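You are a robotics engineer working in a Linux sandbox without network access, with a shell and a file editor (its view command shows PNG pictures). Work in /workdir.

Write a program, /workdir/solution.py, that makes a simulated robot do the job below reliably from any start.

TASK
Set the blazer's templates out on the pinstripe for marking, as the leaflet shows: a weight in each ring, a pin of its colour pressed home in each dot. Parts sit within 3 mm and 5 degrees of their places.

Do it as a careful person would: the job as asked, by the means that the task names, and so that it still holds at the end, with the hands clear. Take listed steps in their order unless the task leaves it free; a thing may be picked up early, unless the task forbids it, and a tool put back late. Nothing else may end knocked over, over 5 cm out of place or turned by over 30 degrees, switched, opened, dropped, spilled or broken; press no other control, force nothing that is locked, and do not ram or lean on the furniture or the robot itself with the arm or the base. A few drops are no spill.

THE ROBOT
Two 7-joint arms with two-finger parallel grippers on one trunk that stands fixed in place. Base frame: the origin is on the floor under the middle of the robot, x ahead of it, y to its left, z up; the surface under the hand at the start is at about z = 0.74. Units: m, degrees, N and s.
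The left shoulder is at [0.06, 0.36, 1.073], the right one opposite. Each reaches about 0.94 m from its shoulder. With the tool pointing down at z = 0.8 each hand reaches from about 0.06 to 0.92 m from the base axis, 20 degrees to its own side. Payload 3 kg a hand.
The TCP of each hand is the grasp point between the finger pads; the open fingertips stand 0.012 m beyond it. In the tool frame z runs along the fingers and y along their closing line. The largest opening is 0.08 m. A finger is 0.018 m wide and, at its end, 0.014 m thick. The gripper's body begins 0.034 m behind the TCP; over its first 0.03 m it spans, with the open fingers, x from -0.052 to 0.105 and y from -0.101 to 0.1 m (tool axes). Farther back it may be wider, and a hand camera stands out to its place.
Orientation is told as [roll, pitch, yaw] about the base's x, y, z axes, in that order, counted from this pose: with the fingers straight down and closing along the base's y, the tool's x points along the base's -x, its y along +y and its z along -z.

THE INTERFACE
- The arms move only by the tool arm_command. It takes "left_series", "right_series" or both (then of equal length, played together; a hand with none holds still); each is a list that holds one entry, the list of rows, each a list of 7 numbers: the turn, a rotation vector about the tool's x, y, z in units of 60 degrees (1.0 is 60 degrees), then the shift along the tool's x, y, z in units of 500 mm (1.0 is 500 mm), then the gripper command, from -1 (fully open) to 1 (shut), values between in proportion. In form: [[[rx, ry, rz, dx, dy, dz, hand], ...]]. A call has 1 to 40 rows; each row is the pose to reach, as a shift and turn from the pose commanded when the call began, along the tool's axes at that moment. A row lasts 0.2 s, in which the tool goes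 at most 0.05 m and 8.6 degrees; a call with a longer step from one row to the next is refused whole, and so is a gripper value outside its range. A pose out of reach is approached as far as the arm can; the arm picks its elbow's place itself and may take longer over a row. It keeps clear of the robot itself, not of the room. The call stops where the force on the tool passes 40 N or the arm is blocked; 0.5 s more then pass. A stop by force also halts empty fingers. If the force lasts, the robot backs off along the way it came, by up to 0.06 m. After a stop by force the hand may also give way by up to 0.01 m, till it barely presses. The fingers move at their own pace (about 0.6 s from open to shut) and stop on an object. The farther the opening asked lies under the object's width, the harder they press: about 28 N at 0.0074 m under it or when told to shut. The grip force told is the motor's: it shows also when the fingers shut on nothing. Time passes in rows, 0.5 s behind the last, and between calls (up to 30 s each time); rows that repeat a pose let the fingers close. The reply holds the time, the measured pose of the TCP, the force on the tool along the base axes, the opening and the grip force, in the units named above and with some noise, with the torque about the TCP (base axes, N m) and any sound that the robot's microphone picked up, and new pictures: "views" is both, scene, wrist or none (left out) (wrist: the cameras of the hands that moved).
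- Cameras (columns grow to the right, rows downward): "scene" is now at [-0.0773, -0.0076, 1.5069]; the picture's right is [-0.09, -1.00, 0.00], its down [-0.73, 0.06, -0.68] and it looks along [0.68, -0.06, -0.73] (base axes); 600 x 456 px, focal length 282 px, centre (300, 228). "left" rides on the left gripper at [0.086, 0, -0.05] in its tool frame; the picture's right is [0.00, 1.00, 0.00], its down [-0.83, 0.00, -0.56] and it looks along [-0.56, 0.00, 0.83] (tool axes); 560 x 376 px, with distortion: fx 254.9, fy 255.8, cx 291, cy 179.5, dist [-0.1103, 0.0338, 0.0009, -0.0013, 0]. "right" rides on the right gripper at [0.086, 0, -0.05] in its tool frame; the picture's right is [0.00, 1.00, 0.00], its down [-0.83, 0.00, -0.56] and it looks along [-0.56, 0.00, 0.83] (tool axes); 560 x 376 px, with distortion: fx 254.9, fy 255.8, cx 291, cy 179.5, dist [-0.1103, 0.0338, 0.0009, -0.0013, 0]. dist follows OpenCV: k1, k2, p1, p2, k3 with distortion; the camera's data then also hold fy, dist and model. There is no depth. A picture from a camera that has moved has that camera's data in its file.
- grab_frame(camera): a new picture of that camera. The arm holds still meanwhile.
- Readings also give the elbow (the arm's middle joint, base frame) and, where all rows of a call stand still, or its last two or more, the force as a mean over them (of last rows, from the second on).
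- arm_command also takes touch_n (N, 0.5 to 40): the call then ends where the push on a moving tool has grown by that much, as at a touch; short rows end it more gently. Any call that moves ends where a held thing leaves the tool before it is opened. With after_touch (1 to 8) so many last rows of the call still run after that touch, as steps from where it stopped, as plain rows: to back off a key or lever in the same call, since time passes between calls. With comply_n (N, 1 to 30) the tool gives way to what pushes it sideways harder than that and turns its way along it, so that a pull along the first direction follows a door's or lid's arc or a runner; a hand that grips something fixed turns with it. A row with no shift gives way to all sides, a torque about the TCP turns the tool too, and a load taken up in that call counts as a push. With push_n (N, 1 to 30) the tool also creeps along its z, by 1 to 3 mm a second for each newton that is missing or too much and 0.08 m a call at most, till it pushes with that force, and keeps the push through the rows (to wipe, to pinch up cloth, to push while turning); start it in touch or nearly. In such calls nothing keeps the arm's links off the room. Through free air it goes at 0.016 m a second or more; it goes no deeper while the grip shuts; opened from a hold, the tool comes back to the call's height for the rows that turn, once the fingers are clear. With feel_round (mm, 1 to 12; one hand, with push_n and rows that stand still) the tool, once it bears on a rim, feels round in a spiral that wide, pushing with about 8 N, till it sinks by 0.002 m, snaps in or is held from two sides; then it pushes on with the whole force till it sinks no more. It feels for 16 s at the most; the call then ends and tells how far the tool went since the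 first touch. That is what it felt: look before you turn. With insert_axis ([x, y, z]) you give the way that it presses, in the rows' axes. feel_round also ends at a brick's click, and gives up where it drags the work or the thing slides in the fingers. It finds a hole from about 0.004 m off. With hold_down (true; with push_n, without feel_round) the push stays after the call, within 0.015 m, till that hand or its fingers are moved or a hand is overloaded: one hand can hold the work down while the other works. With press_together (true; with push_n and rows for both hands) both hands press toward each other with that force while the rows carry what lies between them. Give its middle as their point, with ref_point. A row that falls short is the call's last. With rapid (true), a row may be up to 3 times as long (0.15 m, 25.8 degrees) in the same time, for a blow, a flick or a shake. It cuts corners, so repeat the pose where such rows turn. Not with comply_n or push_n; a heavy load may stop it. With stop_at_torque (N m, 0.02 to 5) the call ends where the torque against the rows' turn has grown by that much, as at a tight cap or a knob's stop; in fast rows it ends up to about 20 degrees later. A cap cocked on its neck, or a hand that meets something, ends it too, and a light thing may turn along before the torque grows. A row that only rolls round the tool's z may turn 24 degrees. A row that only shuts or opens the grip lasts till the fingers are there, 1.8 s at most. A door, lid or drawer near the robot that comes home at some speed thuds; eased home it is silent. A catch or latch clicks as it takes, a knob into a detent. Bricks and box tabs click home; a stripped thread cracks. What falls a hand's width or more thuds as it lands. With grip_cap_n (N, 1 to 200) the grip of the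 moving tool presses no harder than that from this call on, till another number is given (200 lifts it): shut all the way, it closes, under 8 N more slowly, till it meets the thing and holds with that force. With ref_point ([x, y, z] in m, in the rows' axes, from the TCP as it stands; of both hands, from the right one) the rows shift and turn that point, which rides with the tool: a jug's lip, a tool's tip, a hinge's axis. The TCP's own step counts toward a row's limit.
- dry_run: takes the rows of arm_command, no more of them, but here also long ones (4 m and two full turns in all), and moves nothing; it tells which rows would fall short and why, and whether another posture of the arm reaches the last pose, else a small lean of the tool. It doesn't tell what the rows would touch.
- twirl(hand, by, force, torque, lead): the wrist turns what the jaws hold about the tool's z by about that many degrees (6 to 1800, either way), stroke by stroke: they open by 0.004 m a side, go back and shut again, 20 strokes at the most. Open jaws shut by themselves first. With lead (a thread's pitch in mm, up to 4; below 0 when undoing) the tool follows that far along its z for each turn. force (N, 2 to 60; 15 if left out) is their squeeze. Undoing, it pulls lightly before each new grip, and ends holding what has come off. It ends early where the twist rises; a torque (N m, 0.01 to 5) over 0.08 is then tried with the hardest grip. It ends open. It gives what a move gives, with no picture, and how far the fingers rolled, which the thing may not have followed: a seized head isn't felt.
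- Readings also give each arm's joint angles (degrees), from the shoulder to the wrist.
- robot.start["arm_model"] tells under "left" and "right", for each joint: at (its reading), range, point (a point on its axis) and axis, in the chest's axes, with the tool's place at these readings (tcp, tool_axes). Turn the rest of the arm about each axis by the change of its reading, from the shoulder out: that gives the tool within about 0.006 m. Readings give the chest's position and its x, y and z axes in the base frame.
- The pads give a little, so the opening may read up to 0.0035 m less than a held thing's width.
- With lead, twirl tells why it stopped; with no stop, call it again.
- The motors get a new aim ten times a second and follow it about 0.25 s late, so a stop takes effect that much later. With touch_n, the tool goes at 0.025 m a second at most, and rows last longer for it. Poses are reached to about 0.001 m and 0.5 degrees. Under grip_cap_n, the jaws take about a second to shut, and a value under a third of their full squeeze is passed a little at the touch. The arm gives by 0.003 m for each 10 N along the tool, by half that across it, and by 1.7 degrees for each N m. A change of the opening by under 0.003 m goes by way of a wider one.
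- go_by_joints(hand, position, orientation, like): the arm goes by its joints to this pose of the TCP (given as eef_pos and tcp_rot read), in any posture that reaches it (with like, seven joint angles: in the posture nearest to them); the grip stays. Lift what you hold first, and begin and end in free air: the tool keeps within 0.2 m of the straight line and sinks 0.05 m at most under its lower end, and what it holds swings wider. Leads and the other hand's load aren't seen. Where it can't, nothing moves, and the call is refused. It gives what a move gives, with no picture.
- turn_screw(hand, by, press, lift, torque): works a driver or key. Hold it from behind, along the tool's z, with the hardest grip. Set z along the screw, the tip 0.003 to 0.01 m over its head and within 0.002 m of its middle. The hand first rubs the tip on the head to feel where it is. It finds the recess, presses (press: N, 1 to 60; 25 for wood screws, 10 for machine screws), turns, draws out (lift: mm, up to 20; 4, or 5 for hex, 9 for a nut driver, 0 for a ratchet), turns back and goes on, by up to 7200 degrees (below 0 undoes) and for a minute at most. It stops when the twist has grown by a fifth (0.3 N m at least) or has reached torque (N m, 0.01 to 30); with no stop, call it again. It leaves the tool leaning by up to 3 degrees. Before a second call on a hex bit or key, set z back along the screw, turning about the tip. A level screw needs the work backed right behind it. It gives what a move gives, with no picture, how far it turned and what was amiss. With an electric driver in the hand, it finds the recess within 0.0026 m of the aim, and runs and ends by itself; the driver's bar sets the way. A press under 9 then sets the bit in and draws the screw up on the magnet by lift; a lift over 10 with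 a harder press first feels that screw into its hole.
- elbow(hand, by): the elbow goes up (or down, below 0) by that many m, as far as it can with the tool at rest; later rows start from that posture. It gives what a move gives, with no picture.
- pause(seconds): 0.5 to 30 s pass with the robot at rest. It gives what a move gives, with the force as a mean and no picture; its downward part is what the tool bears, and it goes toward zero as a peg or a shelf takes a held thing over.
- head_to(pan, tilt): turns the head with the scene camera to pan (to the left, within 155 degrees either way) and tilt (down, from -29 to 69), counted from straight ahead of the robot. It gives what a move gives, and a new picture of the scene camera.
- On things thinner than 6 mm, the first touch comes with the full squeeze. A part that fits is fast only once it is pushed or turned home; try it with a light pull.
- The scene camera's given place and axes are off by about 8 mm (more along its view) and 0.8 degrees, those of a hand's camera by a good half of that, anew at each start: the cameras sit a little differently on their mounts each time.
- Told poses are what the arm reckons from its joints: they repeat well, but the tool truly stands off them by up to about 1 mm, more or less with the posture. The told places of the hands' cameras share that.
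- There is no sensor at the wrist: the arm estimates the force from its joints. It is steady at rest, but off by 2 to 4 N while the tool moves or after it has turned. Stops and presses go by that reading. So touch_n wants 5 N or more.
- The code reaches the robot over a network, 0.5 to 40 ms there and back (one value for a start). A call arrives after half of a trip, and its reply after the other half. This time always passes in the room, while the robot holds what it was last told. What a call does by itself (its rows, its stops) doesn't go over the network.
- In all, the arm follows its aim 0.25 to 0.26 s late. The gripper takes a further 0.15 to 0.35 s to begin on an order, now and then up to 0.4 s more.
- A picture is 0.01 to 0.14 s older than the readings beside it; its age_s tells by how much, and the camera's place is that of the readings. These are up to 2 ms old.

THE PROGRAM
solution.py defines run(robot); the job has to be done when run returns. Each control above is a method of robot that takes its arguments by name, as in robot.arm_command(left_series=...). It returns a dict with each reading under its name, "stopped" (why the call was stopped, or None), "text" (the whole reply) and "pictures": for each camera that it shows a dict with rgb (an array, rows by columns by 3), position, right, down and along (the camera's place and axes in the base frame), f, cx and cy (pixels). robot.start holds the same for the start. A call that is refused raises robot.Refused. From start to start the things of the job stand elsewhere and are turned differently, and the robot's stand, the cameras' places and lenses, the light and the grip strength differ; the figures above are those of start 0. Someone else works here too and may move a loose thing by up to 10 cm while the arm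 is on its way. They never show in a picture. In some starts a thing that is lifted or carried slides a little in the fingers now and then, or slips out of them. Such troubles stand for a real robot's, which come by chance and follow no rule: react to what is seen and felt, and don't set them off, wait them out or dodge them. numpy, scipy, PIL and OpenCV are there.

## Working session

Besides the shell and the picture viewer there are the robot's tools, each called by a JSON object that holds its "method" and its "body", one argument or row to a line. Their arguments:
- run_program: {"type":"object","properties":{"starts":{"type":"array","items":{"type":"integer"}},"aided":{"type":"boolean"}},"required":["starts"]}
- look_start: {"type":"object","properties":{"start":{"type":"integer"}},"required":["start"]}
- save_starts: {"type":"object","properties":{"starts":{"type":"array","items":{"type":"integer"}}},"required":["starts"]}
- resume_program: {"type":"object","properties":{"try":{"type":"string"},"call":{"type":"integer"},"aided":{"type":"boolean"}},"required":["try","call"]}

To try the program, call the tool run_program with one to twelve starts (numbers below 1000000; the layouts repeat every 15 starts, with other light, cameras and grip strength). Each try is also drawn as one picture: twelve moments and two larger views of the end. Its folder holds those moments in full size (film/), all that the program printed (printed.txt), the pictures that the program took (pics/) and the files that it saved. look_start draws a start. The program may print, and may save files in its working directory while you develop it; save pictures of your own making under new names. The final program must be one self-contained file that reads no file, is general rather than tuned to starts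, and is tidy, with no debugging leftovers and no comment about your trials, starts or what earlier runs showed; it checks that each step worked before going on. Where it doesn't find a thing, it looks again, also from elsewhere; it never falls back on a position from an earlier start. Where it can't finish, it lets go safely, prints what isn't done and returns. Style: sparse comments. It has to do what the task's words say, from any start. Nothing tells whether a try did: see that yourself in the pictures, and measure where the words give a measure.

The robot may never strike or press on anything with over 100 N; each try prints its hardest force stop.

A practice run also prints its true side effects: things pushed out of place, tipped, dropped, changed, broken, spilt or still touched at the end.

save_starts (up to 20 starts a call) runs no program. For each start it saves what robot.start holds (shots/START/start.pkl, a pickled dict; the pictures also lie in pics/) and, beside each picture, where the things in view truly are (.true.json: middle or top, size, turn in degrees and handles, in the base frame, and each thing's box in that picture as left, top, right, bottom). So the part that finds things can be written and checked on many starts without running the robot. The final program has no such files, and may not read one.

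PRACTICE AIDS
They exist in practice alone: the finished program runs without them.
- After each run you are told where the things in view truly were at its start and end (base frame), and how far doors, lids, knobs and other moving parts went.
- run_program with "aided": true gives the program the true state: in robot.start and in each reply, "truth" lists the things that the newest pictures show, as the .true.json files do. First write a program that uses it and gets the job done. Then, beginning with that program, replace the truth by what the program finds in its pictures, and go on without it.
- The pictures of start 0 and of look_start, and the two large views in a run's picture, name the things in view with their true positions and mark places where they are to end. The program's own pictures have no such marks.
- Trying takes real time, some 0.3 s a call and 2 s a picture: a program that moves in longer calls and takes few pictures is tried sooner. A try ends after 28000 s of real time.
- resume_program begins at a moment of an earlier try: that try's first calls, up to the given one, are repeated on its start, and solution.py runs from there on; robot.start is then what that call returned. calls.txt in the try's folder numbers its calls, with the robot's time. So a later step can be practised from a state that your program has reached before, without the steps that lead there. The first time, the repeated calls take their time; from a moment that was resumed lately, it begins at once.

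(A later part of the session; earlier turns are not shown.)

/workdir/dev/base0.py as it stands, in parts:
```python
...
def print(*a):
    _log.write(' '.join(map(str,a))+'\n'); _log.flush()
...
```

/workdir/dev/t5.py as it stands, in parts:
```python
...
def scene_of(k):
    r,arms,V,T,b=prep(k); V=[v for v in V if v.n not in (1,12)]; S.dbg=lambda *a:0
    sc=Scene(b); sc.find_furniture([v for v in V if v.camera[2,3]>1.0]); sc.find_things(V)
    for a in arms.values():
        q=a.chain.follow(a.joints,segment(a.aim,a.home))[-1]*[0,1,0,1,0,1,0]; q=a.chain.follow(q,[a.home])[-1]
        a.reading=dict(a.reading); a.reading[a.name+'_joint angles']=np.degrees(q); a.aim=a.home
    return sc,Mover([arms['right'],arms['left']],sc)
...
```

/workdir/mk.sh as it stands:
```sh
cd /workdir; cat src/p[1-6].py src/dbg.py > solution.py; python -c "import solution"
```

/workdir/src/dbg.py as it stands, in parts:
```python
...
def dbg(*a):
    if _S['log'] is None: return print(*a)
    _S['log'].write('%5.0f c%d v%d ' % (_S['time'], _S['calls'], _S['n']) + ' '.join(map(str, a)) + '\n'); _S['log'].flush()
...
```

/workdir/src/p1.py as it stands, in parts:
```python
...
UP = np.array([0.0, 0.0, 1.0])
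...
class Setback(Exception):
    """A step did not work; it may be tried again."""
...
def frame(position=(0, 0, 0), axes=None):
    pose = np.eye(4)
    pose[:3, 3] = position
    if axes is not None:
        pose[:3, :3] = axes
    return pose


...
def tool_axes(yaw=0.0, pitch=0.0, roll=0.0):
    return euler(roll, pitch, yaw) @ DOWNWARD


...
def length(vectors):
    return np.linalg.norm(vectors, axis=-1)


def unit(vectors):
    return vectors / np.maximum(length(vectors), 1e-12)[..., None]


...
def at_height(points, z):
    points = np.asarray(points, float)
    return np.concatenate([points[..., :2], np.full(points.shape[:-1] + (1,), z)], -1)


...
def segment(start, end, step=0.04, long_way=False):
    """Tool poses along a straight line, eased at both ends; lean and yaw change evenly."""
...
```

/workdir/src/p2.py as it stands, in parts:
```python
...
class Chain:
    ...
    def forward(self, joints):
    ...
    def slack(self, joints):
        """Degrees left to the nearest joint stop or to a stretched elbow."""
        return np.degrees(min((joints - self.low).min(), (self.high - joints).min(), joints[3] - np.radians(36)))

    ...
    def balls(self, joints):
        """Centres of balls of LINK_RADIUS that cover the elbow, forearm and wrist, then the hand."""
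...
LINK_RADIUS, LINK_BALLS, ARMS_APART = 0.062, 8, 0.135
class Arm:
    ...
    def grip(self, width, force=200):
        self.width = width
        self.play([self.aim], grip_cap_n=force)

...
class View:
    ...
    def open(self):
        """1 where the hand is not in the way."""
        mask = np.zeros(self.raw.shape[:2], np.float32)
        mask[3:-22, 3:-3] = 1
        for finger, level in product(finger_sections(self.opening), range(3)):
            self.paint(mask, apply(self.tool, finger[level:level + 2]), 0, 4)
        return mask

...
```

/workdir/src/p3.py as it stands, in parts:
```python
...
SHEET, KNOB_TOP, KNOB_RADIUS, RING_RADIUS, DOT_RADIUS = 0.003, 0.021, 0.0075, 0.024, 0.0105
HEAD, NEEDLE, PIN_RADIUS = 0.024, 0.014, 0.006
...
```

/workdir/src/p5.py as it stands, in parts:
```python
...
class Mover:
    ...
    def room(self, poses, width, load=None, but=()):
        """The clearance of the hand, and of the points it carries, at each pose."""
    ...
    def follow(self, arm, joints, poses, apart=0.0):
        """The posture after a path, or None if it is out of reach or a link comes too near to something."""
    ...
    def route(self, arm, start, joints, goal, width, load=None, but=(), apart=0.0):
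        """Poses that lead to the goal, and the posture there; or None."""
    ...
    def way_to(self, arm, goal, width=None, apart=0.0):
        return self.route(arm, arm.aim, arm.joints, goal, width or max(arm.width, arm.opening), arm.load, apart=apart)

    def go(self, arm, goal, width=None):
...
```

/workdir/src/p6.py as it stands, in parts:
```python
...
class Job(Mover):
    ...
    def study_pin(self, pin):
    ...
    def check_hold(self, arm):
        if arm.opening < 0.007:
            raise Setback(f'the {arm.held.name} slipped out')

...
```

View /workdir/m.png

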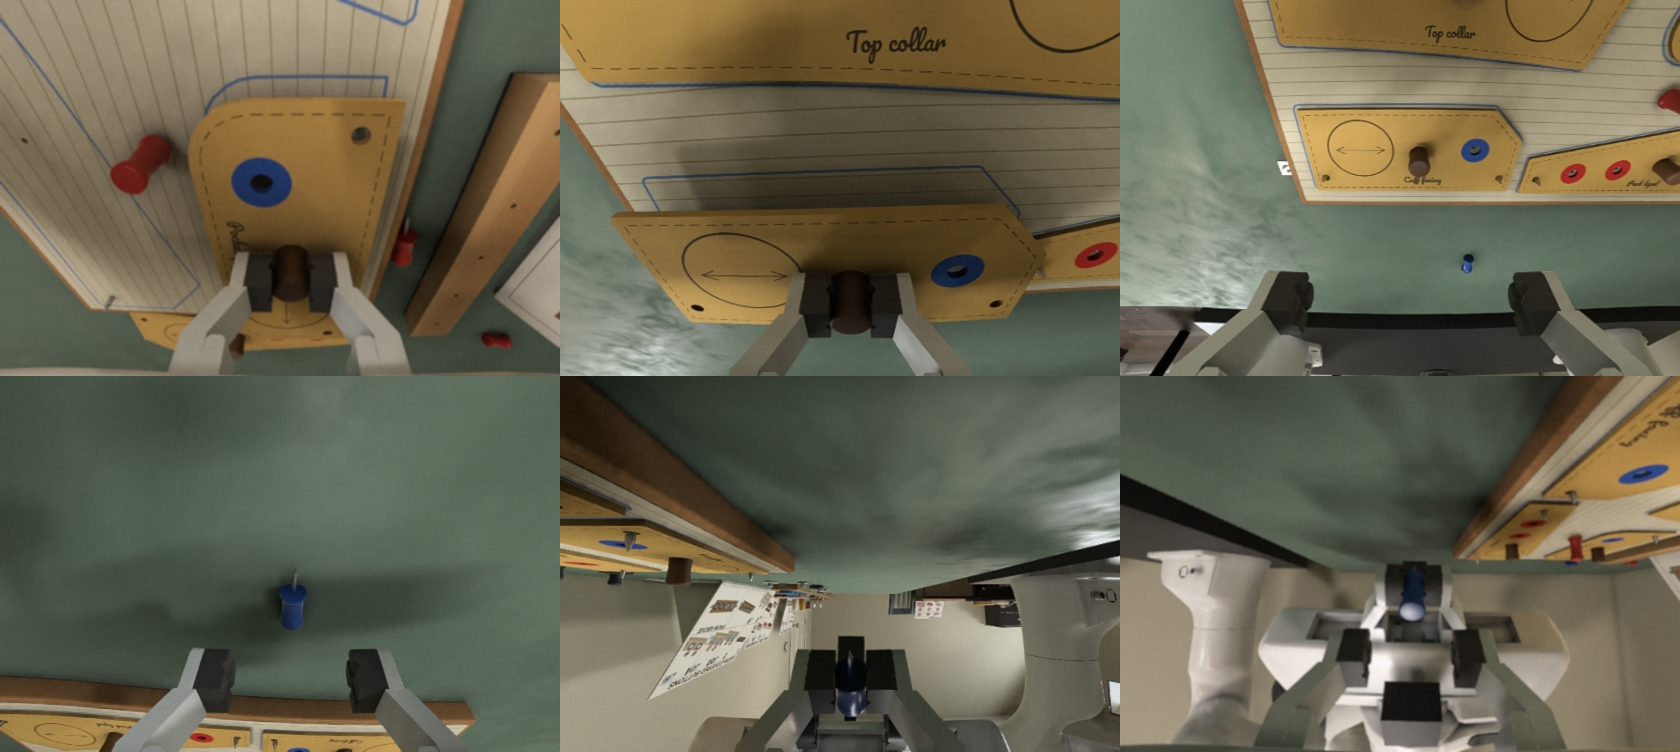

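```bash
cd /workdir/dev && python - <<'E'
from t5 import *
sc,m=scene_of(12); R,L=m.arms
for x,y,psi,p in product((.44,),(0,.1,.2),(0,-20,-40),(45,30)):
    o=[]
    for a in (R,L):
        T=frame([x,y,.83],tool_axes(-a.side*90+psi,-p if a is R else p-90)); B=T@frame(-.11*UP)
        for via in ([B],[frame([.75,-.4 if a is R else .1,.8],tool_axes(-a.side*170))],[frame([.45,a.side*.1,.8],tool_axes(a.side*60))]):
            st=[a.home]+via+[T,B,a.home]; qs=a.chain.follow(a.joints,sum([segment(u,v) for u,v in zip(st,st[1:])],[]))
            o.append('  --- --' if qs is None else '%5.0f %2.0f'%(min(a.chain.balls(q)[:8,1].min() for q in qs[-30:])*1e3-62,min(a.chain.slack(q) for q in qs)))
    print(x,y,psi,p,*o)
E
```

```text
0.44 0 0 45  -512 16  -497 18  -701 13     3 16     9  5   101 13
0.44 0 0 30  -504 17  -463 18  -661 13    62 16    49  3   137 13
0.44 0 -20 45  -525 10   --- --   --- --    -3 18    13 18    96 13
0.44 0 -20 30  -507 13  -459 17  -679 13    45 18    29 18   126 10
0.44 0 -40 45   --- --   --- --   --- --   -16 18     4 18   --- --
0.44 0 -40 30  -509 10   --- --   --- --    48 18    65 18   --- --
0.44 0.1 0 45  -505 17  -475 18  -682 13   104 16   --- --   177 13
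0.44 0.1 0 30  -501 17  -445 18  -659 13   143 16   --- --   207 13
0.44 0.1 -20 45  -511 12   --- --   --- --    93 18    39 18   181 13
0.44 0.1 -20 30  -504 15  -454 16  -666 13   143 18    38 18   215 12
0.44 0.1 -40 45   --- --   --- --   --- --    75 18    90 18   --- --
0.44 0.1 -40 30  -470 13  -614 14   --- --   141 18   126 18   --- --
0.44 0.2 0 45  -501 17  -422 18  -674 13   173 16   --- --   238 13
0.44 0.2 0 30  -498 18  -480 18  -659 13   175 16   --- --   270 13
0.44 0.2 -20 45  -499 14   --- --   --- --   186 18    56 18   258 13
0.44 0.2 -20 30  -495 16  -522 16  -658 13   196 18    58 18   265 13
0.44 0.2 -40 45   --- --   --- --   --- --   168 18   120 18   --- --
0.44 0.2 -40 30  -463 15  -653 16  -422 13   217 18   130 18   --- --
```

```bash
cd /workdir/dev && python - <<'E'
from t5 import *
sc,m=scene_of(12); R,L=m.arms
def raised(ch,q):
    T=ch.forward(q)[0]
    for i in range(100):
        now,p,d=ch.forward(q); J=np.hstack([np.cross(d,now[:3,3]-p),d]).T; n=np.linalg.svd(J)[2][-1]
        c=[ch.follow(q+s*0.04*n,[T]) for s in(-1,1)]; c=[x[-1] for x in c if x and ch.slack(x[-1])>3]
        b=max(c,key=lambda x:ch.forward(x)[1][3,2])
        if ch.forward(b)[1][3,2]<=p[3,2]: break
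        q=b
    return q
for a in (R,L):
  for y,p in product((0,.1),(45,30)):
    T=frame([.44,y,.83],tool_axes(-a.side*90,-p if a is R else p-90)); B=T@frame(-.11*UP); o=[]
    for yaw in (-60,-30,0,45,90,135,175):
        st=[a.home,frame([.42,0,.8],tool_axes(-a.side*yaw)),T]; qs=a.chain.follow(a.joints,sum([segment(u,v) for u,v in zip(st,st[1:])],[]))
        if not qs: o.append('---'); continue
        f=lambda qs:'--' if not qs else '%.0f'%(min(a.chain.balls(q)[:8,1].min() for q in qs)*100-6.2)
        back=segment(T,B)+segment(B,a.home); qr=raised(a.chain,qs[-1])
        o.append('%s/%s/%s'%(f(qs),f(a.chain.follow(qs[-1],back)),f(a.chain.follow(qr,back))))
    print(a.name,y,p,*o,np.degrees(qr).round())
E
```

```text
right 0 45 --- -57/-70/-45 -56/-69/-44 -55/-66/-47 -55/-63/-50 -54/-61/-50 -53/-59/-50 [  39.   20.   -0.  135.  101.   34. -144.]
right 0 30 --- -52/-66/-50 -51/-64/-50 -49/-62/-50 -49/-59/-50 -49/-57/-50 -49/-44/-50 [  41.   20.    3.  135.   80.   20. -121.]
right 0.1 45 --- -49/-68/-43 -49/-66/-45 -49/-63/-49 -49/-60/-51 -49/-58/-51 -49/-57/-51 [  48.   28.    0.  123.  103.   29. -137.]
right 0.1 30 --- -49/-65/-52 -49/-64/-52 -49/-62/-52 -49/-59/-52 -49/-44/-52 -49/-43/-52 [  49.   28.    3.  123.   73.   18. -107.]
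left 0 45 --- -6/12/1 -6/11/1 -6/9/1 -6/6/1 -6/4/1 -6/2/1 [  39.   20.   -0.  135.  101.   34. -144.]
left 0 30 --- -6/15/-- -6/14/-- -6/12/5 -6/10/7 -6/8/7 -6/7/7 [  35.   22.   -2.  137.  110.   51. -157.]
left 0.1 45 --- -6/20/10 -6/19/11 -6/17/11 -6/15/11 -6/13/11 -6/--/11 [  27.   14.   -0.  144.   94.   39. -149.]
left 0.1 30 --- -6/22/4 -6/22/7 -6/20/13 -6/19/17 -6/18/17 -6/--/17 [  21.   18.   -2.  144.   99.   56. -160.]
```

```bash
cd /workdir && cat > ed.py <<'E'
def sub(f,*pairs):
    f='/workdir/src/%s.py'%f; s=open(f).read()
    for a,b in zip(pairs[::2],pairs[1::2]):
        if isinstance(a,tuple):
            i=s.index(a[0]); j=s.index(a[1],i) if a[1] else len(s); s=s[:i]+b+s[j:]
        else:
            assert s.count(a)==1,(s.count(a),a); s=s.replace(a,b)
    open(f,'w').write(s)
E
python - <<'E'
from ed import sub
sub('p2','''    def look(self):''','''    def raise_elbow(self):
        try:
            self.reading = self.robot.elbow(hand=self.name, by=0.25)
        except self.robot.Refused:
            return
        dbg('elbow', np.degrees(self.joints).round(), (self.pose - self.aim)[:3, 3] * 1e3)  #DBG

    def look(self):''')
sub('p3','''        normals = at_height(normals, 0)
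        yield view.yellow, 'edge', 0.03, (at_height(points, SHEET), normals, np.cross(UP, normals))
''','''        points, normals = at_height(points, SHEET), at_height(normals, 0)
        facing = (unit(eye - points) * normals).sum(1) > 0.15
        sides = np.array([points - SEAM * normals * facing[:, None], normals, np.cross(UP, normals)])
        yield view.yellow, 'edge', 0.03, sides[:, ~facing]
        yield view.dark, 'line', 0.008, sides[:, facing]
''',"HEAD, NEEDLE, PIN_RADIUS =","SEAM = 0.004  # from a template's edge to its dashed line\nHEAD, NEEDLE, PIN_RADIUS =")
sub('p5',('''        room = self.scene.room(balls[:, :LINK_BALLS]''','''    def route('''),'''        rooms = [self.scene.room(balls[:, :LINK_BALLS], self.scene.things, 0.1).min(1) - LINK_RADIUS]
        if apart:
            other = self.other(arm)
            rooms.append(length(balls[:, :, None] - other.chain.balls(other.joints)).min((1, 2)) - apart)
        return postures[-1] if all(room.min() >= min(0, room[0] - 0.002) for room in rooms) else None

''','''        way = self.way_to(arm, goal, width, ARMS_APART)
        if way is None:
''','''        way = self.way_to(arm, goal, width, ARMS_APART)
        if way is None:
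            arm.raise_elbow()
            way = self.way_to(arm, goal, width, ARMS_APART)
        if way is None:
''','''    def park(self, arm):''','''    def free_for(self, arm, pose):
        """Whether the links stay clear on a straight line to the pose; the elbow is raised if they would not."""
        if self.follow(arm, arm.joints, segment(arm.aim, pose)) is None:
            arm.raise_elbow()
        return self.follow(arm, arm.joints, segment(arm.aim, pose)) is not None

    def park(self, arm):''',
"cost, ready, 10 if endwise else 200","cost, ready, 10")
sub('p6',"(0, 0.06, -0.06)):","(0.1, 0.16, 0.04, -0.05)):",
'''        self.go(taker, meeting @ frame(-0.13 * UP), 0.034)
''','''        self.go(taker, meeting @ frame(-0.13 * UP), 0.034)
        if not (self.free_for(giver, offer @ frame(-0.13 * UP)) and self.free_for(taker, meeting)):
            raise Setback('the elbows have no room for passing the pin')
''',
'''        self.check_hold(arm)
        return grasp
''','''        if grasp.ready:
            arm.grip(0)
        self.check_hold(arm)
        return grasp
''',
'''            self.study_pin(thing)
''','''            self.study_pin(thing)
            for arm in self.arms:
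                self.park(arm)
''',
'''        for step in self.steps:
            for tries in range(8):''','''        for step in self.steps[:6]:
            for tries in range(8):''')
sub('dbg',"dbg('CRASH', traceback.format_exc()); raise","dbg('CRASH', traceback.format_exc()[-1200:]); raise SystemError from None")
E
sh mk.sh
```

```text
(no output)
```

{"method": "run_program", "body": {
  "starts": [8],
  "aided": true
}}

```text
start 8: the program crashed; ended at 104 s after 45 calls; force stops 0; side effects: none; picture: runs/010_start8/film.png
truly, at the start (base frame, m): collar template middle [0.546, 0.229, 0.752], turned -163.0 degrees; cloth weight middle [0.788, 0.255, 0.755], turned -119.0 degrees; flap template middle [0.663, 0.374, 0.75], turned 0.0 degrees; cloth weight middle [0.768, 0.16, 0.755], turned 67.0 degrees; cuff template middle [0.59, -0.474, 0.75], turned 143.0 degrees; cloth weight middle [0.782, 0.081, 0.755], turned -95.0 degrees; lapel template middle [0.619, -0.321, 0.75], turned 174.0 degrees; cloth weight middle [0.777, -0.019, 0.755], turned -154.0 degrees; red marking pin middle [0.731, -0.172, 0.746], turned 8.0 degrees; blue marking pin middle [0.693, -0.102, 0.765], turned 153.0 degrees; blue marking pin middle [0.756, -0.353, 0.746], turned 163.0 degrees; red marking pin middle [0.606, -0.102, 0.765], turned 27.0 degrees; red marking pin middle [0.874, -0.326, 0.746], turned -102.0 degrees; leaflet middle [0.924, -0.035, 0.873], turned -90.0 degrees
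truly, at the end (base frame, m): collar template middle [0.546, 0.229, 0.752], turned -163.0 degrees; cloth weight middle [0.788, 0.255, 0.755], turned -119.0 degrees; flap template middle [0.663, 0.374, 0.75], turned 0.0 degrees; cloth weight middle [0.768, 0.16, 0.755], turned 67.0 degrees; cuff template middle [0.59, -0.474, 0.75], turned 143.0 degrees; cloth weight middle [0.782, 0.081, 0.755], turned -95.0 degrees; lapel template middle [0.619, -0.321, 0.75], turned 174.0 degrees; cloth weight middle [0.777, -0.019, 0.755], turned -154.0 degrees; red marking pin middle [0.731, -0.172, 0.746], turned 8.0 degrees; blue marking pin middle [0.693, -0.102, 0.765], turned 153.0 degrees; blue marking pin middle [0.756, -0.353, 0.746], turned 163.0 degrees; red marking pin middle [0.606, -0.102, 0.765], turned 27.0 degrees; red marking pin middle [0.874, -0.326, 0.746], turned -102.0 degrees
Traceback (most recent call last):
  File "solution.py", line 1762, in run
    import traceback; dbg('CRASH', traceback.format_exc()[-1200:]); raise SystemError from None
                                                                    ^^^^^^^^^^^^^^^^^^^^^^^^^^^
SystemError
```

```bash
cd /workdir && f=$(ls -d runs/*|tail -1); grep "in hand\|sits" $f/log.txt | head -8| cut -c1-210| tr -s ' '; cut -c1-210 $f/log.txt | sed -n '/== blue pin/,$p' | tr -s ' ' | cut -d' ' -f4- | head -90
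```

```text
(no output)
```

```bash
cd /workdir && tail -8 runs/010_start8/log.txt | cut -c1-200; python - <<'E'
from ed import sub
sub('p3',"if length(points - obstacle.position).min() < obstacle.size + 0.06:","if (length(points - obstacle.position) < obstacle.size + 0.06).any():")
E
sh mk.sh; cd dev; python t4.py 3 9 12 14 | cut -c1-400
```

```text
    clear = in_sight(points, eye, obstacles)
  File "solution.py", line 765, in in_sight
    if length(points - obstacle.position).min() < obstacle.size + 0.06:
       ~~~~~~~~~~~~~~~~~~~~~~~~~~~~~~~~~~~~~~^^
    return umr_minimum(a, axis, None, out, keepdims, initial, where)
ValueError: zero-size array to reduction operation minimum which has no identity

== 3 t 2 4 0.93 0.61 0.44 [-385. -553.] [434. 767.] L[ -2. 218.]-90.0 L[-710.  116.]-90.0 R[140.  165.5]-90.0 13
   red[ 0.54 -0.06] e[-0. -0.  0.] y0 t10/10 [0.26 0.9 ] []; red[ 0.65 -0.11] e[ 0.  0. -0.] y0 t14/14 [0.15 0.91] []
== 9 t 2 4 0.94 0.38 0.47 [-385. -553.] [434. 770.] L[-50. 224.]-90.0 R[140. 165.]-90.0 13
   
== 12 t 2 4 0.94 0.63 0.47 [-385. -553.] [434. 773.] L[ -2. 218.]-90.0 L[-713.  116.]-90.0 R[139.5 165.5]-90.0 13
   flap[0.67 0.45] e[-0.  1.  1.] y-0 t0/0 [1.   0.71] []
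== 14 t 2 4 0.94 0.64 0.46 [-391. -553.] [434. 788.] L[  1. 215.]-91.0 L[-713.  119.]-90.0 R[140.5 165.5]-90.0 13
   red[0.73 0.04] e[-0. -1.  1.] y-2 t93/90 [0.85 0.4 ] [0.35 0.42]; red[ 0.74 -0.12] e[ 0. -0. -0.] y-180 t91/90 [0.92 0.41] [0.   1.64]
```

```bash
cd /workdir && python - <<'E'
from ed import sub
sub('p4',"if share > 0.65:","if share > 0.58:")
E
sh mk.sh
```

```text
(no output)
```

{"method": "run_program", "body": {
  "starts": [8],
  "aided": true
}}

```text
start 8: the program ran to its end; ended at 1422 s after 931 calls; force stops 0; side effects: none; picture: runs/011_start8/film.png
truly, at the start (base frame, m): collar template middle [0.546, 0.229, 0.752], turned -163.0 degrees; cloth weight middle [0.788, 0.255, 0.755], turned -119.0 degrees; flap template middle [0.663, 0.374, 0.75], turned 0.0 degrees; cloth weight middle [0.768, 0.16, 0.755], turned 67.0 degrees; cuff template middle [0.59, -0.474, 0.75], turned 143.0 degrees; cloth weight middle [0.782, 0.081, 0.755], turned -95.0 degrees; lapel template middle [0.619, -0.321, 0.75], turned 174.0 degrees; cloth weight middle [0.777, -0.019, 0.755], turned -154.0 degrees; red marking pin middle [0.731, -0.172, 0.746], turned 8.0 degrees; blue marking pin middle [0.693, -0.102, 0.765], turned 153.0 degrees; blue marking pin middle [0.756, -0.353, 0.746], turned 163.0 degrees; red marking pin middle [0.606, -0.102, 0.765], turned 27.0 degrees; red marking pin middle [0.874, -0.326, 0.746], turned -102.0 degrees; leaflet middle [0.924, -0.035, 0.873], turned -90.0 degrees
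truly, at the end (base frame, m): collar template middle [0.662, 0.048, 0.768], turned -90.0 degrees; cloth weight middle [0.788, 0.255, 0.755], turned -119.0 degrees; flap template middle [0.662, -0.152, 0.768], turned -90.0 degrees; cloth weight middle [0.768, 0.16, 0.755], turned 67.0 degrees; cuff template middle [0.558, 0.075, 0.768], turned -90.0 degrees; cloth weight middle [0.782, 0.081, 0.755], turned -95.0 degrees; lapel template middle [0.559, -0.124, 0.768], turned -90.0 degrees; cloth weight middle [0.777, -0.019, 0.755], turned -154.0 degrees; red marking pin middle [0.731, -0.172, 0.746], turned 8.0 degrees; blue marking pin middle [0.39, -0.005, 0.746], turned 85.0 degrees; blue marking pin middle [0.756, -0.353, 0.746], turned 163.0 degrees; red marking pin middle [0.606, -0.102, 0.765], turned 27.0 degrees; red marking pin middle [0.874, -0.326, 0.746], turned -102.0 degrees
```

```bash
cd /workdir && f=$(ls -d runs/*|tail -1); grep "in hand cuff\|sits cuff" $f/log.txt | head -8| cut -c1-210| tr -s ' '; cut -c1-210 $f/log.txt | sed -n '/== blue pin/,$p' | tr -s ' ' | cut -d' ' -f4- | head -80
```

```text
 315 c131 v38 in hand cuff share 0.91 [-0.61 0.33 17.23] [-0.45 0.16 17.05] turn [-0.02 -0.02 -0.03] @[559 74 787] t0 ERR [ 0.8 0.4 -0.8] y0 t0
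 328 c139 v40 sits cuff template share 0.98 [ 0.17 0.64 -0.64] tilt 0.4 yaw 0.1 @[559 75 767] t0 ERR [ 0.9 -0.3 -0.8] y0 t0
v40 ===== blue pin in the flap
v42 study 0.95 @[389 1 746] t90 ERR [ 0.8 -0.2 -0.4] y-179 t90
v42 needle (np.float64(1.6453634198717633), np.float64(0.06283271732903198)) @[389 1 746] t90 ERR [ 0.8 -0.2 -0.4] y-179 t90
v42 grasp blue left cost 0.0 room 26.0 w 24 yaw -2 lean 0 True
v43 hover share 0.85 [-0.61 -0.07 0. ] @[388 1 746] t88 ERR [ 0.2 -0.1 -0.1] y-178 t90
v43 gripped 0.0114 [1.25 1.6 1.38]
v45 offer share 0.72 [-2.09 0. 8.23] [-5.14 0.59 9.59] [ 0. -3.08 0.58] @[439 86 820] t42 ERR [ 0.4 -1.3 -0.7] t45
v45 taken 0.0114 [-0.62 1.39 -1.05]
v46 in hand blue share 1.00 [-0.37 0. 24.24] [-4.01 -0.03 24.03] turn [ 0.03 -0.02 -0. ] @[ 654 -103 785] t0 ERR [ 1.8 2.7 -2.9] t0
v46 down 12 [ 0.34 0.14 11.34] [-0.1 -0.5 -0.4]
v46 down 11 [ 0.24 0.14 10.34] [ 0.7 -0.8 -0.4]
v46 down 10 [0.34 0.04 9.44] [ 0.4 -0.7 0. ]
v46 down 9 [0.34 0.14 8.04] [ 0.4 -0.9 0.2]
v46 down 8 [ 0.24 -0.06 7.24] [ 0.6 -1. -0.1]
v46 down 7 [0.34 0.04 6.24] [ 0.2 -0.5 0.6]
v46 down 6 [0.64 0.14 5.44] [0.4 0.5 1. ]
v46 down 5 [0.54 0.44 5.04] [0.3 0.9 2.2]
v46 down 4 [0.34 0.64 3.94] [0.1 2.2 3. ]
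v46 down 3 [0.44 0.54 3.14] [-1. 0.3 3.8]
v46 down 2 [0.34 0.54 2.94] [-1. 1.8 4.6]
v46 down 1 [0.44 0.54 2.74] [-1.9 0.3 5.5]
v46 down -0 [0.54 0.54 1.94] [-2.4 -0.2 7. ]
v46 down -1 [0.44 0.54 1.44] [-2.9 -0.9 8.5]
v46 down -2 [0.44 0.44 1.04] [-0.4 0.8 8.9]
v46 down -3 [ 0.64 0.64 -1.06] [-3.2 -0.3 8. ]
v46 >> heard: snap
v46 down -4 [ 0.54 0.74 -1.76] [0. 1.3 8.6]
v46 down -5 [ 0.54 0.74 -1.76] [-0.1 1.2 8.6]
v46 down -6 [ 0.44 0.64 -2.96] [0.5 0.6 8.4]
v46 down -7 [ 0.44 0.64 -2.96] [-0.5 -0.1 11.1]
v46 down -8 [ 0.44 0.64 -2.96] [-1.4 -0.5 13.3]
v47 @[ 654 -103 785] t0 ERR [ 1.8 3.7 20.1] t3
v49 sits blue pin in the flap share 0.64 [ 4.38 -2.51 -0.39] tilt 9.1 yaw -14.9 @[ 651 -109 765] t9 ERR [-1.3 -3.4 -0.1] t1
v49 ===== blue pin in the flap
v49 >> right hand out of reach, approached as far as the arm can: row 1
v49 elbow [ 42. 34. -20. 107. 18. 37. -19.] [ 0.11 -0.8 -0.7 ]
v51 study 0.6625 @[ 649 -106 764] t12 ERR [-2.7 -0.4 -0.6] t1
v51 needle (np.float64(1.6453634198717633), np.float64(0.06283271732903198)) @[ 649 -106 764] t12 ERR [-2.7 -0.4 -0.6] t1
v51 grasp blue left cost 0.7 room 5.5 w 28 yaw -20 lean 12 True
v52 hover share 0.62 [-0.27 0.13 0. ] @[ 649 -106 764] t12 ERR [-2.9 -0.2 -0.6] t1
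v52 gripped 0.0114 [-0.4 -1.86 0.1 ]
v52 >> heard: pop
v53 in hand blue share 0.44 [ 1.8 -2.11 20.53] [ 0.4 -1.88 19.67] turn [ 0.19 0.09 -0. ] @[ 656 -104 785] t0 ERR [-1.5 -1.5 -0.7] t11
v53 down 12 [ 0.09 -0.12 12.71] [ 0.2 -1.2 2.4]
v53 down 11 [ 0.19 -0.22 12.71] [-2.1 1.8 5.2]
v53 down 10 [ 0.19 -0.32 12.71] [-3.3 2.3 6.6]
v53 down 9 [ 0.19 -0.22 12.71] [-3.6 1. 8. ]
v53 down 8 [ 0.19 -0.32 12.71] [-5.1 3.4 10.5]
v53 down 7 [ 0.29 -0.22 12.71] [-5.3 2.5 11.6]
v53 down 6 [ 0.29 -0.42 12.71] [-3.5 2.1 12.1]
v54 @[ 656 -104 785] t0 ERR [0.5 1.5 5.3] t11
v54 down 12 [-0.38 0.06 12.71] [-1.4 0.8 3.5]
v54 down 11 [-0.38 -0.04 12.71] [-2.2 1.4 5.4]
v54 down 10 [-0.28 -0.04 12.71] [-2.9 2. 7. ]
v54 down 9 [-0.18 -0.14 12.71] [-3.4 2.5 8.7]
v54 down 8 [-0.18 -0.14 12.71] [-4. 3. 10.5]
v54 down 7 [-0.08 -0.24 12.71] [-4.7 3.7 12.2]
v55 @[ 656 -104 785] t0 ERR [2.5 0.5 5.3] t10
v55 down 12 [ 0.16 -0.2 12.71] [ 1. -0.1 1.5]
v55 down 11 [ 0.06 -0.2 12.71] [1.2 0.1 2.9]
v55 down 10 [ 0.06 -0.2 12.71] [0.5 0.7 4.6]
v55 down 9 [ 0.06 -0.2 12.71] [-0.2 1.5 6.3]
v55 down 8 [ 0.06 -0.2 12.71] [-0.9 2.1 8.1]
v55 down 7 [ 0.06 -0.2 12.71] [-1.5 2.7 9.7]
v55 down 6 [ 0.16 -0.3 12.71] [-2.2 3.3 11.4]
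v55 down 5 [ 0.16 -0.3 12.71] [-3.1 3.9 13.4]
v56 @[ 656 -104 785] t0 ERR [-0.5 1.5 5.3] t10
v56 down 12 [-0.03 0.14 12.61] [-1.1 0.7 2.6]
v56 down 11 [ 0.07 0.14 12.61] [-1.7 1.3 4.3]
v56 down 10 [ 0.07 0.14 12.61] [-2.3 1.9 6.3]
v56 down 9 [ 0.07 0.14 12.61] [-3.2 2.3 7.9]
v56 down 8 [ 0.07 0.04 12.61] [-3.9 2.9 9.6]
v56 down 7 [ 0.07 0.04 12.61] [-4.6 3.5 11.2]
v56 down 6 [ 0.27 -0.06 12.61] [-5.2 4.2 12.9]
v57 @[ 656 -104 785] t0 ERR [ 0.5 -0.5 5.3] t10
v57 down 12 [ 0.21 -0.39 12.61] [-0.4 -0.9 2.3]
v57 down 11 [ 0.21 -0.39 12.61] [-1.3 -0.2 4.1]
v57 down 10 [ 0.21 -0.39 12.61] [-1.9 0.3 5.7]
v57 down 9 [ 0.21 -0.39 12.61] [-2.6 0.9 7.5]
v57 down 8 [ 0.21 -0.39 12.61] [-3.4 1.6 9.2]
```

```bash
cd /workdir && wc -l src/*.py && cat src/p1.py src/p2.py
```

```text
   29 src/collect.py
   46 src/dbg.py
  120 src/p1.py
  298 src/p2.py
  380 src/p3.py
  243 src/p4.py
  237 src/p5.py
  439 src/p6.py
 1792 total
"""Lays the blazer's templates on the pinstripe, then pins them and weights them."""
from copy import copy
from dataclasses import dataclass, replace
from functools import cached_property
from itertools import islice, product

import cv2
import numpy as np
from scipy import ndimage
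from scipy.spatial.transform import Rotation

UP = np.array([0.0, 0.0, 1.0])
DOWNWARD = np.diag([-1.0, 1.0, -1.0])
ROUGH_TABLE = 0.74
FINGERTIP = 0.012


class Setback(Exception):
    """A step did not work; it may be tried again."""


# ---------------------------------------------------------------- geometry

def frame(position=(0, 0, 0), axes=None):
    pose = np.eye(4)
    pose[:3, 3] = position
    if axes is not None:
        pose[:3, :3] = axes
    return pose


def turn(vector):
    return cv2.Rodrigues(np.array(vector, float))[0]


def turn_of(axes):
    return Rotation.from_matrix(axes).as_rotvec()


def euler(roll=0.0, pitch=0.0, yaw=0.0):
    x, y, z = np.diag(np.radians([roll, pitch, yaw]))
    return turn(z) @ turn(y) @ turn(x)


def tool_axes(yaw=0.0, pitch=0.0, roll=0.0):
    return euler(roll, pitch, yaw) @ DOWNWARD


def apply(pose, points):
    return np.asarray(points) @ pose[:3, :3].T + pose[:3, 3]


def apply_each(poses, points):
    return points @ np.swapaxes(poses[:, :3, :3], 1, 2) + poses[:, None, :3, 3]


def inverse(pose):
    return frame(-pose[:3, 3] @ pose[:3, :3], pose[:3, :3].T)


def shifted(pose, by):
    return frame(by) @ pose


def length(vectors):
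    return np.linalg.norm(vectors, axis=-1)


def unit(vectors):
    return vectors / np.maximum(length(vectors), 1e-12)[..., None]


def swing(start, end):
    """The shortest rotation vector from one direction to another."""
    normal = np.cross(start, end)
    return unit(normal) * np.arctan2(length(normal), start @ end)


def tilt(pose):
    return np.degrees(np.arccos(np.clip(pose[2, 2], -1, 1)))


def heading(vector):
    return np.degrees(np.arctan2(vector[1], vector[0]))


def wrap(degrees):
    return (degrees + 180) % 360 - 180


def at_height(points, z):
    points = np.asarray(points, float)
    return np.concatenate([points[..., :2], np.full(points.shape[:-1] + (1,), z)], -1)


def circle(count):
    angles = np.arange(count) * 2 * np.pi / count
    return np.c_[np.cos(angles), np.sin(angles)]


def grid(*ticks):
    return np.stack(np.meshgrid(*ticks, indexing='ij'), -1)


def segment(start, end, step=0.04, long_way=False):
    """Tool poses along a straight line, eased at both ends; lean and yaw change evenly."""
    leans = [swing(-UP, pose[:3, 2]) for pose in (start, end)]
    yaws = [heading(-turn(-lean) @ pose[:3, 0]) for lean, pose in zip(leans, (start, end))]
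    spin = wrap(yaws[1] - yaws[0])
    if long_way:
        spin -= np.copysign(360, spin)
    shift = end[:3, 3] - start[:3, 3]
    angle = abs(spin) + np.degrees(length(leans[1] - leans[0]))
    count = max(1, int(np.ceil(max(length(shift) / step, angle / 8))))
    pace = np.r_[0.4, np.ones(count), 0.4] if count > 1 else np.ones(1)
    return [frame(start[:3, 3] + shift * part,
                  turn(leans[0] + (leans[1] - leans[0]) * part) @ tool_axes(yaws[0] + spin * part))
            for part in np.cumsum(pace) / pace.sum()]


# ---------------------------------------------------------------- arms

class Chain:
    """An arm's kinematics, to foresee the postures that a path leads through."""

    def __init__(self, model, chest, side):
        self.side = side
        self.zero = np.radians(model['at'])
        self.low, self.high = np.radians(model['range']).T
        self.points = apply(chest, model['point'])
        self.axes = unit(np.array(model['axis']) @ chest[:3, :3].T)
        axes = Rotation.from_matrix(np.transpose(model['tool_axes'])).as_matrix()
        self.tool = chest @ frame(model['tcp'], axes)

    def forward(self, joints):
        axes, shift = np.eye(3), np.zeros(3)
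        points, directions = np.empty((7, 3)), np.empty((7, 3))
        for i, angle in enumerate(joints - self.zero):
            points[i], directions[i] = axes @ self.points[i] + shift, axes @ self.axes[i]
            axes = axes @ turn(self.axes[i] * angle)
            shift = points[i] - axes @ self.points[i]
        return frame(shift, axes) @ self.tool, points, directions

    def slack(self, joints):
        """Degrees left to the nearest joint stop or to a stretched elbow."""
        return np.degrees(min((joints - self.low).min(), (self.high - joints).min(), joints[3] - np.radians(36)))

    def follow(self, joints, poses):
        """The postures along a path, or None where the arm can't keep to it."""
        least, postures = min(3.0, self.slack(joints) - 2), []
        for pose in poses:
            before = joints
            for _ in range(8):
                now, points, directions = self.forward(joints)
                error = np.r_[pose[:3, 3] - now[:3, 3], cv2.Rodrigues(pose[:3, :3] @ now[:3, :3].T)[0][:, 0]]
                if length(error) < 3e-4:
                    break
                jacobian = np.hstack([np.cross(directions, now[:3, 3] - points), directions]).T
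                joints = joints + jacobian.T @ np.linalg.solve(jacobian @ jacobian.T + 1e-6 * np.eye(6), error)
            else:
                return None
            if self.slack(joints) < least or abs(joints - before).max() > 0.6:
                return None
            postures.append(joints)
        return postures

    def may_reach(self, pose):
        behind = pose[:3, 3] - 0.207 * pose[:3, 2] - self.points[0]
        along = behind @ pose[:3, 2]
        return np.hypot(along, length(behind - along * pose[:3, 2]) - 0.088) < 0.715

    def balls(self, joints):
        """Centres of balls of LINK_RADIUS that cover the elbow, forearm and wrist, then the hand."""
        tool, points, directions = self.forward(joints)
        elbow, wrist, bulge = points[3], points[4], -self.side * 0.075 * directions[5]
        return np.array([elbow + 0.065 * directions[3], elbow - 0.065 * directions[3],
                         wrist + self.side * 0.36 * directions[4], wrist + self.side * 0.24 * directions[4],
                         wrist + self.side * 0.12 * directions[4] + 0.7 * bulge, wrist + bulge, wrist,
                         *apply(tool, [(0, 0, -0.24), (0, 0, -0.16), (0, 0.06, -0.07), (0, -0.06, -0.07),
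                                       (0.06, 0, -0.05), (0, 0, -0.035)])])


LINK_RADIUS, LINK_BALLS, ARMS_APART = 0.062, 8, 0.135


class Arm:
    """One arm with its camera. Poses are the told ones plus an offset that makes both arms agree."""

    def __init__(self, robot, name):
        self.robot, self.name, self.reading = robot, name, robot.start
        self.side = 1 if name == 'left' else -1
        self.chain = Chain(robot.start['arm_model'][name], frame(robot.start['chest position']), self.side)
        self.offset = np.zeros(3)
        self.aim = self.pose
        self.width = self.opening
        picture = robot.start['pictures'][name]
        axes = Rotation.from_matrix(np.c_[picture['right'], picture['down'], picture['along']]).as_matrix()
        self.mount = inverse(self.pose) @ frame(picture['position'], axes)
        self.gain = np.ones(3, np.float32)
        self.home = frame([0.43, self.side * 0.36, 1.0], tool_axes())
        self.held = None
        self.hold = None

    @property
    def pose(self):
        roll, pitch, yaw = self.reading[self.name + '_tcp_rot']
        return frame(self.reading[self.name + '_eef_pos'] + self.offset, tool_axes(yaw, pitch, roll))

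    @property
    def joints(self):
        return np.radians(self.reading[self.name + '_joint angles'])

    @property
    def opening(self):
        return self.reading[self.name + '_opening']

    @property
    def load(self):
        return apply(self.hold, self.held.body) if self.held else None

    @property
    def force(self):
        return np.array(self.reading.get(self.name + '_mean force') or self.reading[self.name + '_contact_force'])

    def play(self, poses, rest=0, **options):
        """Runs through the poses; returns why the arm stopped early, or None."""
        poses = list(poses) + [poses[-1]] * rest
        grip = float(np.clip(1 - self.width / 0.04, -1, 1))
        for first in range(0, len(poses), 40):
            part = poses[first:first + 40]
            steps = [inverse(self.aim) @ pose for pose in part]
            rows = [np.r_[np.degrees(turn_of(s[:3, :3])) / 60, s[:3, 3] / 0.5, grip].tolist() for s in steps]
            try:
                self.reading = self.robot.arm_command(**{self.name + '_series': [rows]}, **options)
            except self.robot.Refused as refusal:
                raise Setback(f'a move was refused: {refusal}') from refusal
            trouble = self.reading['stopped']
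            if not trouble and 'out of reach' in self.reading['text']:
                miss = inverse(part[-1]) @ self.pose
                if length(miss[:3, 3]) > 0.003 or length(turn_of(miss[:3, :3])) > 0.02:
                    trouble = 'out of reach'
            if trouble:
                self.aim = self.pose
                return trouble
            self.aim = part[-1]
        return None

    def line(self, pose, step=0.04, rest=0, **options):
        return self.play(segment(self.aim, pose, step), rest, **options)

    def nudge(self, by, step=0.01, rest=0, **options):
        return self.line(shifted(self.aim, by), step, rest, **options)

    def grip(self, width, force=200):
        self.width = width
        self.play([self.aim], grip_cap_n=force)

    def regain_posture(self):
        """Undoes the elbow's drift; the arm stands at home."""
        square = self.joints * [0, 1, 0, 1, 0, 1, 0]
        if abs(self.joints - square).max() < np.radians(12):
            return
        try:
            self.reading = self.robot.go_by_joints(
                hand=self.name, position=(self.home[:3, 3] - self.offset).tolist(), orientation=[0, 0, 0],
                like=np.degrees(square).tolist())
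        except self.robot.Refused:
            return
        self.aim = self.pose

    def raise_elbow(self):
        try:
            self.reading = self.robot.elbow(hand=self.name, by=0.25)
        except self.robot.Refused:
            return
        dbg('elbow', np.degrees(self.joints).round(), (self.pose - self.aim)[:3, 3] * 1e3)  #DBG

    def look(self):
        self.play([self.aim], views='wrist')
        pictures = self.reading['pictures']
        if self.name not in pictures:
            pictures = self.robot.grab_frame(camera=self.name)['pictures']
        return View(self, pictures[self.name])


# ---------------------------------------------------------------- pictures

def finger_sections(width):
    """Corners of each finger's cross sections, from the tip to the root, in the tool frame."""
    levels = [(FINGERTIP, 0.009, 0.0, 0.014), (-0.008, 0.009, 0.0, 0.016),
              (-0.024, 0.0105, 0.012, 0.030), (-0.036, 0.0105, 0.012, 0.031)]
    return np.array([[[(sx * half, side * (width / 2 + y), z) for sx, y in ((-1, a), (1, a), (1, b), (-1, b))]
                      for z, half, a, b in levels] for side in (-1, 1)])


def ramp(values, low, high):
    return np.clip((values - low) / (high - low), 0, 1)


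def blur(image, sigma):
    return cv2.GaussianBlur(image, (0, 0), sigma)


def sample(image, pixels):
    flat = np.moveaxis(pixels[..., ::-1], -1, 0).reshape(2, -1)
    return ndimage.map_coordinates(image, flat, order=1).reshape(pixels.shape[:-1])


class View:
    """A picture from a hand's camera. Its colours are scaled so that the cloth is grey."""

    def __init__(self, arm, picture):
        self.arm, self.opening = arm, arm.opening
        self.told = shifted(arm.pose, -arm.offset)
        self.raw = picture['rgb']
        self.focal = np.array([picture['f'], picture.get('fy', picture['f'])])
        self.centre = np.array([picture['cx'], picture['cy']]) - 0.5
        self.distortion = np.array(picture.get('dist', np.zeros(5)), float)
        keep(self, picture)  #DBG

    @property
    def tool(self):
        return shifted(self.told, self.arm.offset)

    @property
    def camera(self):
        return self.tool @ self.arm.mount

    def project(self, points, camera=None):
        local = apply(inverse(self.camera if camera is None else camera), points)
        depth = np.maximum(local[..., 2], 1e-3)
        x, y = np.clip(local[..., 0] / depth, -3, 3), np.clip(local[..., 1] / depth, -3, 3)
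        k1, k2, p1, p2, k3 = self.distortion
        r = x * x + y * y
        radial = 1 + r * (k1 + r * (k2 + r * k3))
        return np.stack([x * radial + 2 * p1 * x * y + p2 * (r + 2 * x * x),
                         y * radial + 2 * p2 * x * y + p1 * (r + 2 * y * y)], -1) * self.focal + self.centre

    def on_level(self, pixel, z):
        """Where the ray through a pixel meets the height z."""
        seen = ((np.asarray(pixel, float) - self.centre) / self.focal).reshape(1, 1, 2)
        camera = self.camera
        ray = camera[:3, :3] @ np.r_[cv2.undistortPoints(seen, np.eye(3), self.distortion).ravel(), 1]
        return camera[:3, 3] + ray * (z - camera[2, 3]) / min(ray[2], -1e-3)

    def paint(self, image, points, value, margin=0):
        hull = cv2.convexHull(np.round(self.project(points.reshape(-1, 3))).astype(np.int32))
        cv2.fillConvexPoly(image, hull, value)
        if margin:
            cv2.polylines(image, [hull], True, value, 2 * margin)

    @cached_property
    def open(self):
        """1 where the hand is not in the way."""
        mask = np.zeros(self.raw.shape[:2], np.float32)
        mask[3:-22, 3:-3] = 1
        for finger, level in product(finger_sections(self.opening), range(3)):
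            self.paint(mask, apply(self.tool, finger[level:level + 2]), 0, 4)
        return mask

    @cached_property
    def smooth(self):
        return np.moveaxis(blur(self.raw.astype(np.float32), 0.7), -1, 0).copy()

    @property
    def rgb(self):
        return self.smooth * self.arm.gain[:, None, None] + 4

    @cached_property
    def ink(self):
        red, _, blue = self.rgb
        return (blue - red) / blur(blue, 3)

    @cached_property
    def lines(self):
        """Thin blue lines on a pale ground."""
        red, green, _ = self.rgb
        pale = (blur(red, 2) > 0.93 * blur(green, 2)) & (red < 1.35 * green)
        return np.clip(self.ink - blur(self.ink, 2), 0, 0.03) * cv2.erode(pale * self.open, np.ones((5, 5)))

    @cached_property
    def red(self):
        red, green, blue = self.rgb
        return np.maximum(np.minimum(red - green, red - 2 * green + blue), 0) / blur(red, 2.5)

    @cached_property
    def blue(self):
        red, green, blue = self.rgb
        return np.maximum(np.minimum(blue - green, 2 * (blue - green) - (green - red)), 0) / blur(blue, 2.5)

    @cached_property
    def card(self):
        red, green, blue = self.rgb
        return np.maximum(np.minimum(red, green) - blue, 0) / blur(green, 2.5)

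    @cached_property
    def yellow(self):
        _, green, blue = self.rgb
        return (green - blue) / blur(green, 10)

    @cached_property
    def dark(self):
        red, green, _ = self.rgb
        light = green + 2 * np.maximum(green - red, 0)
        return -light / blur(light, 10)

    @cached_property
    def table(self):
        red, green, blue = (blur(plane, 0.8) for plane in self.rgb)
        return (red < 0.915 * green) * (abs(blue / green - 1) < 0.12) * self.open

    @cached_property
    def black(self):
        red, green, blue = (blur(plane, 1.2) for plane in self.rgb)
        neutral = (abs(red / green - 1.04) < 0.115) & (abs(blue / green - 1.08) < 0.2)
        return neutral * (green < 0.55 * np.percentile(green, 97)) * self.open
```

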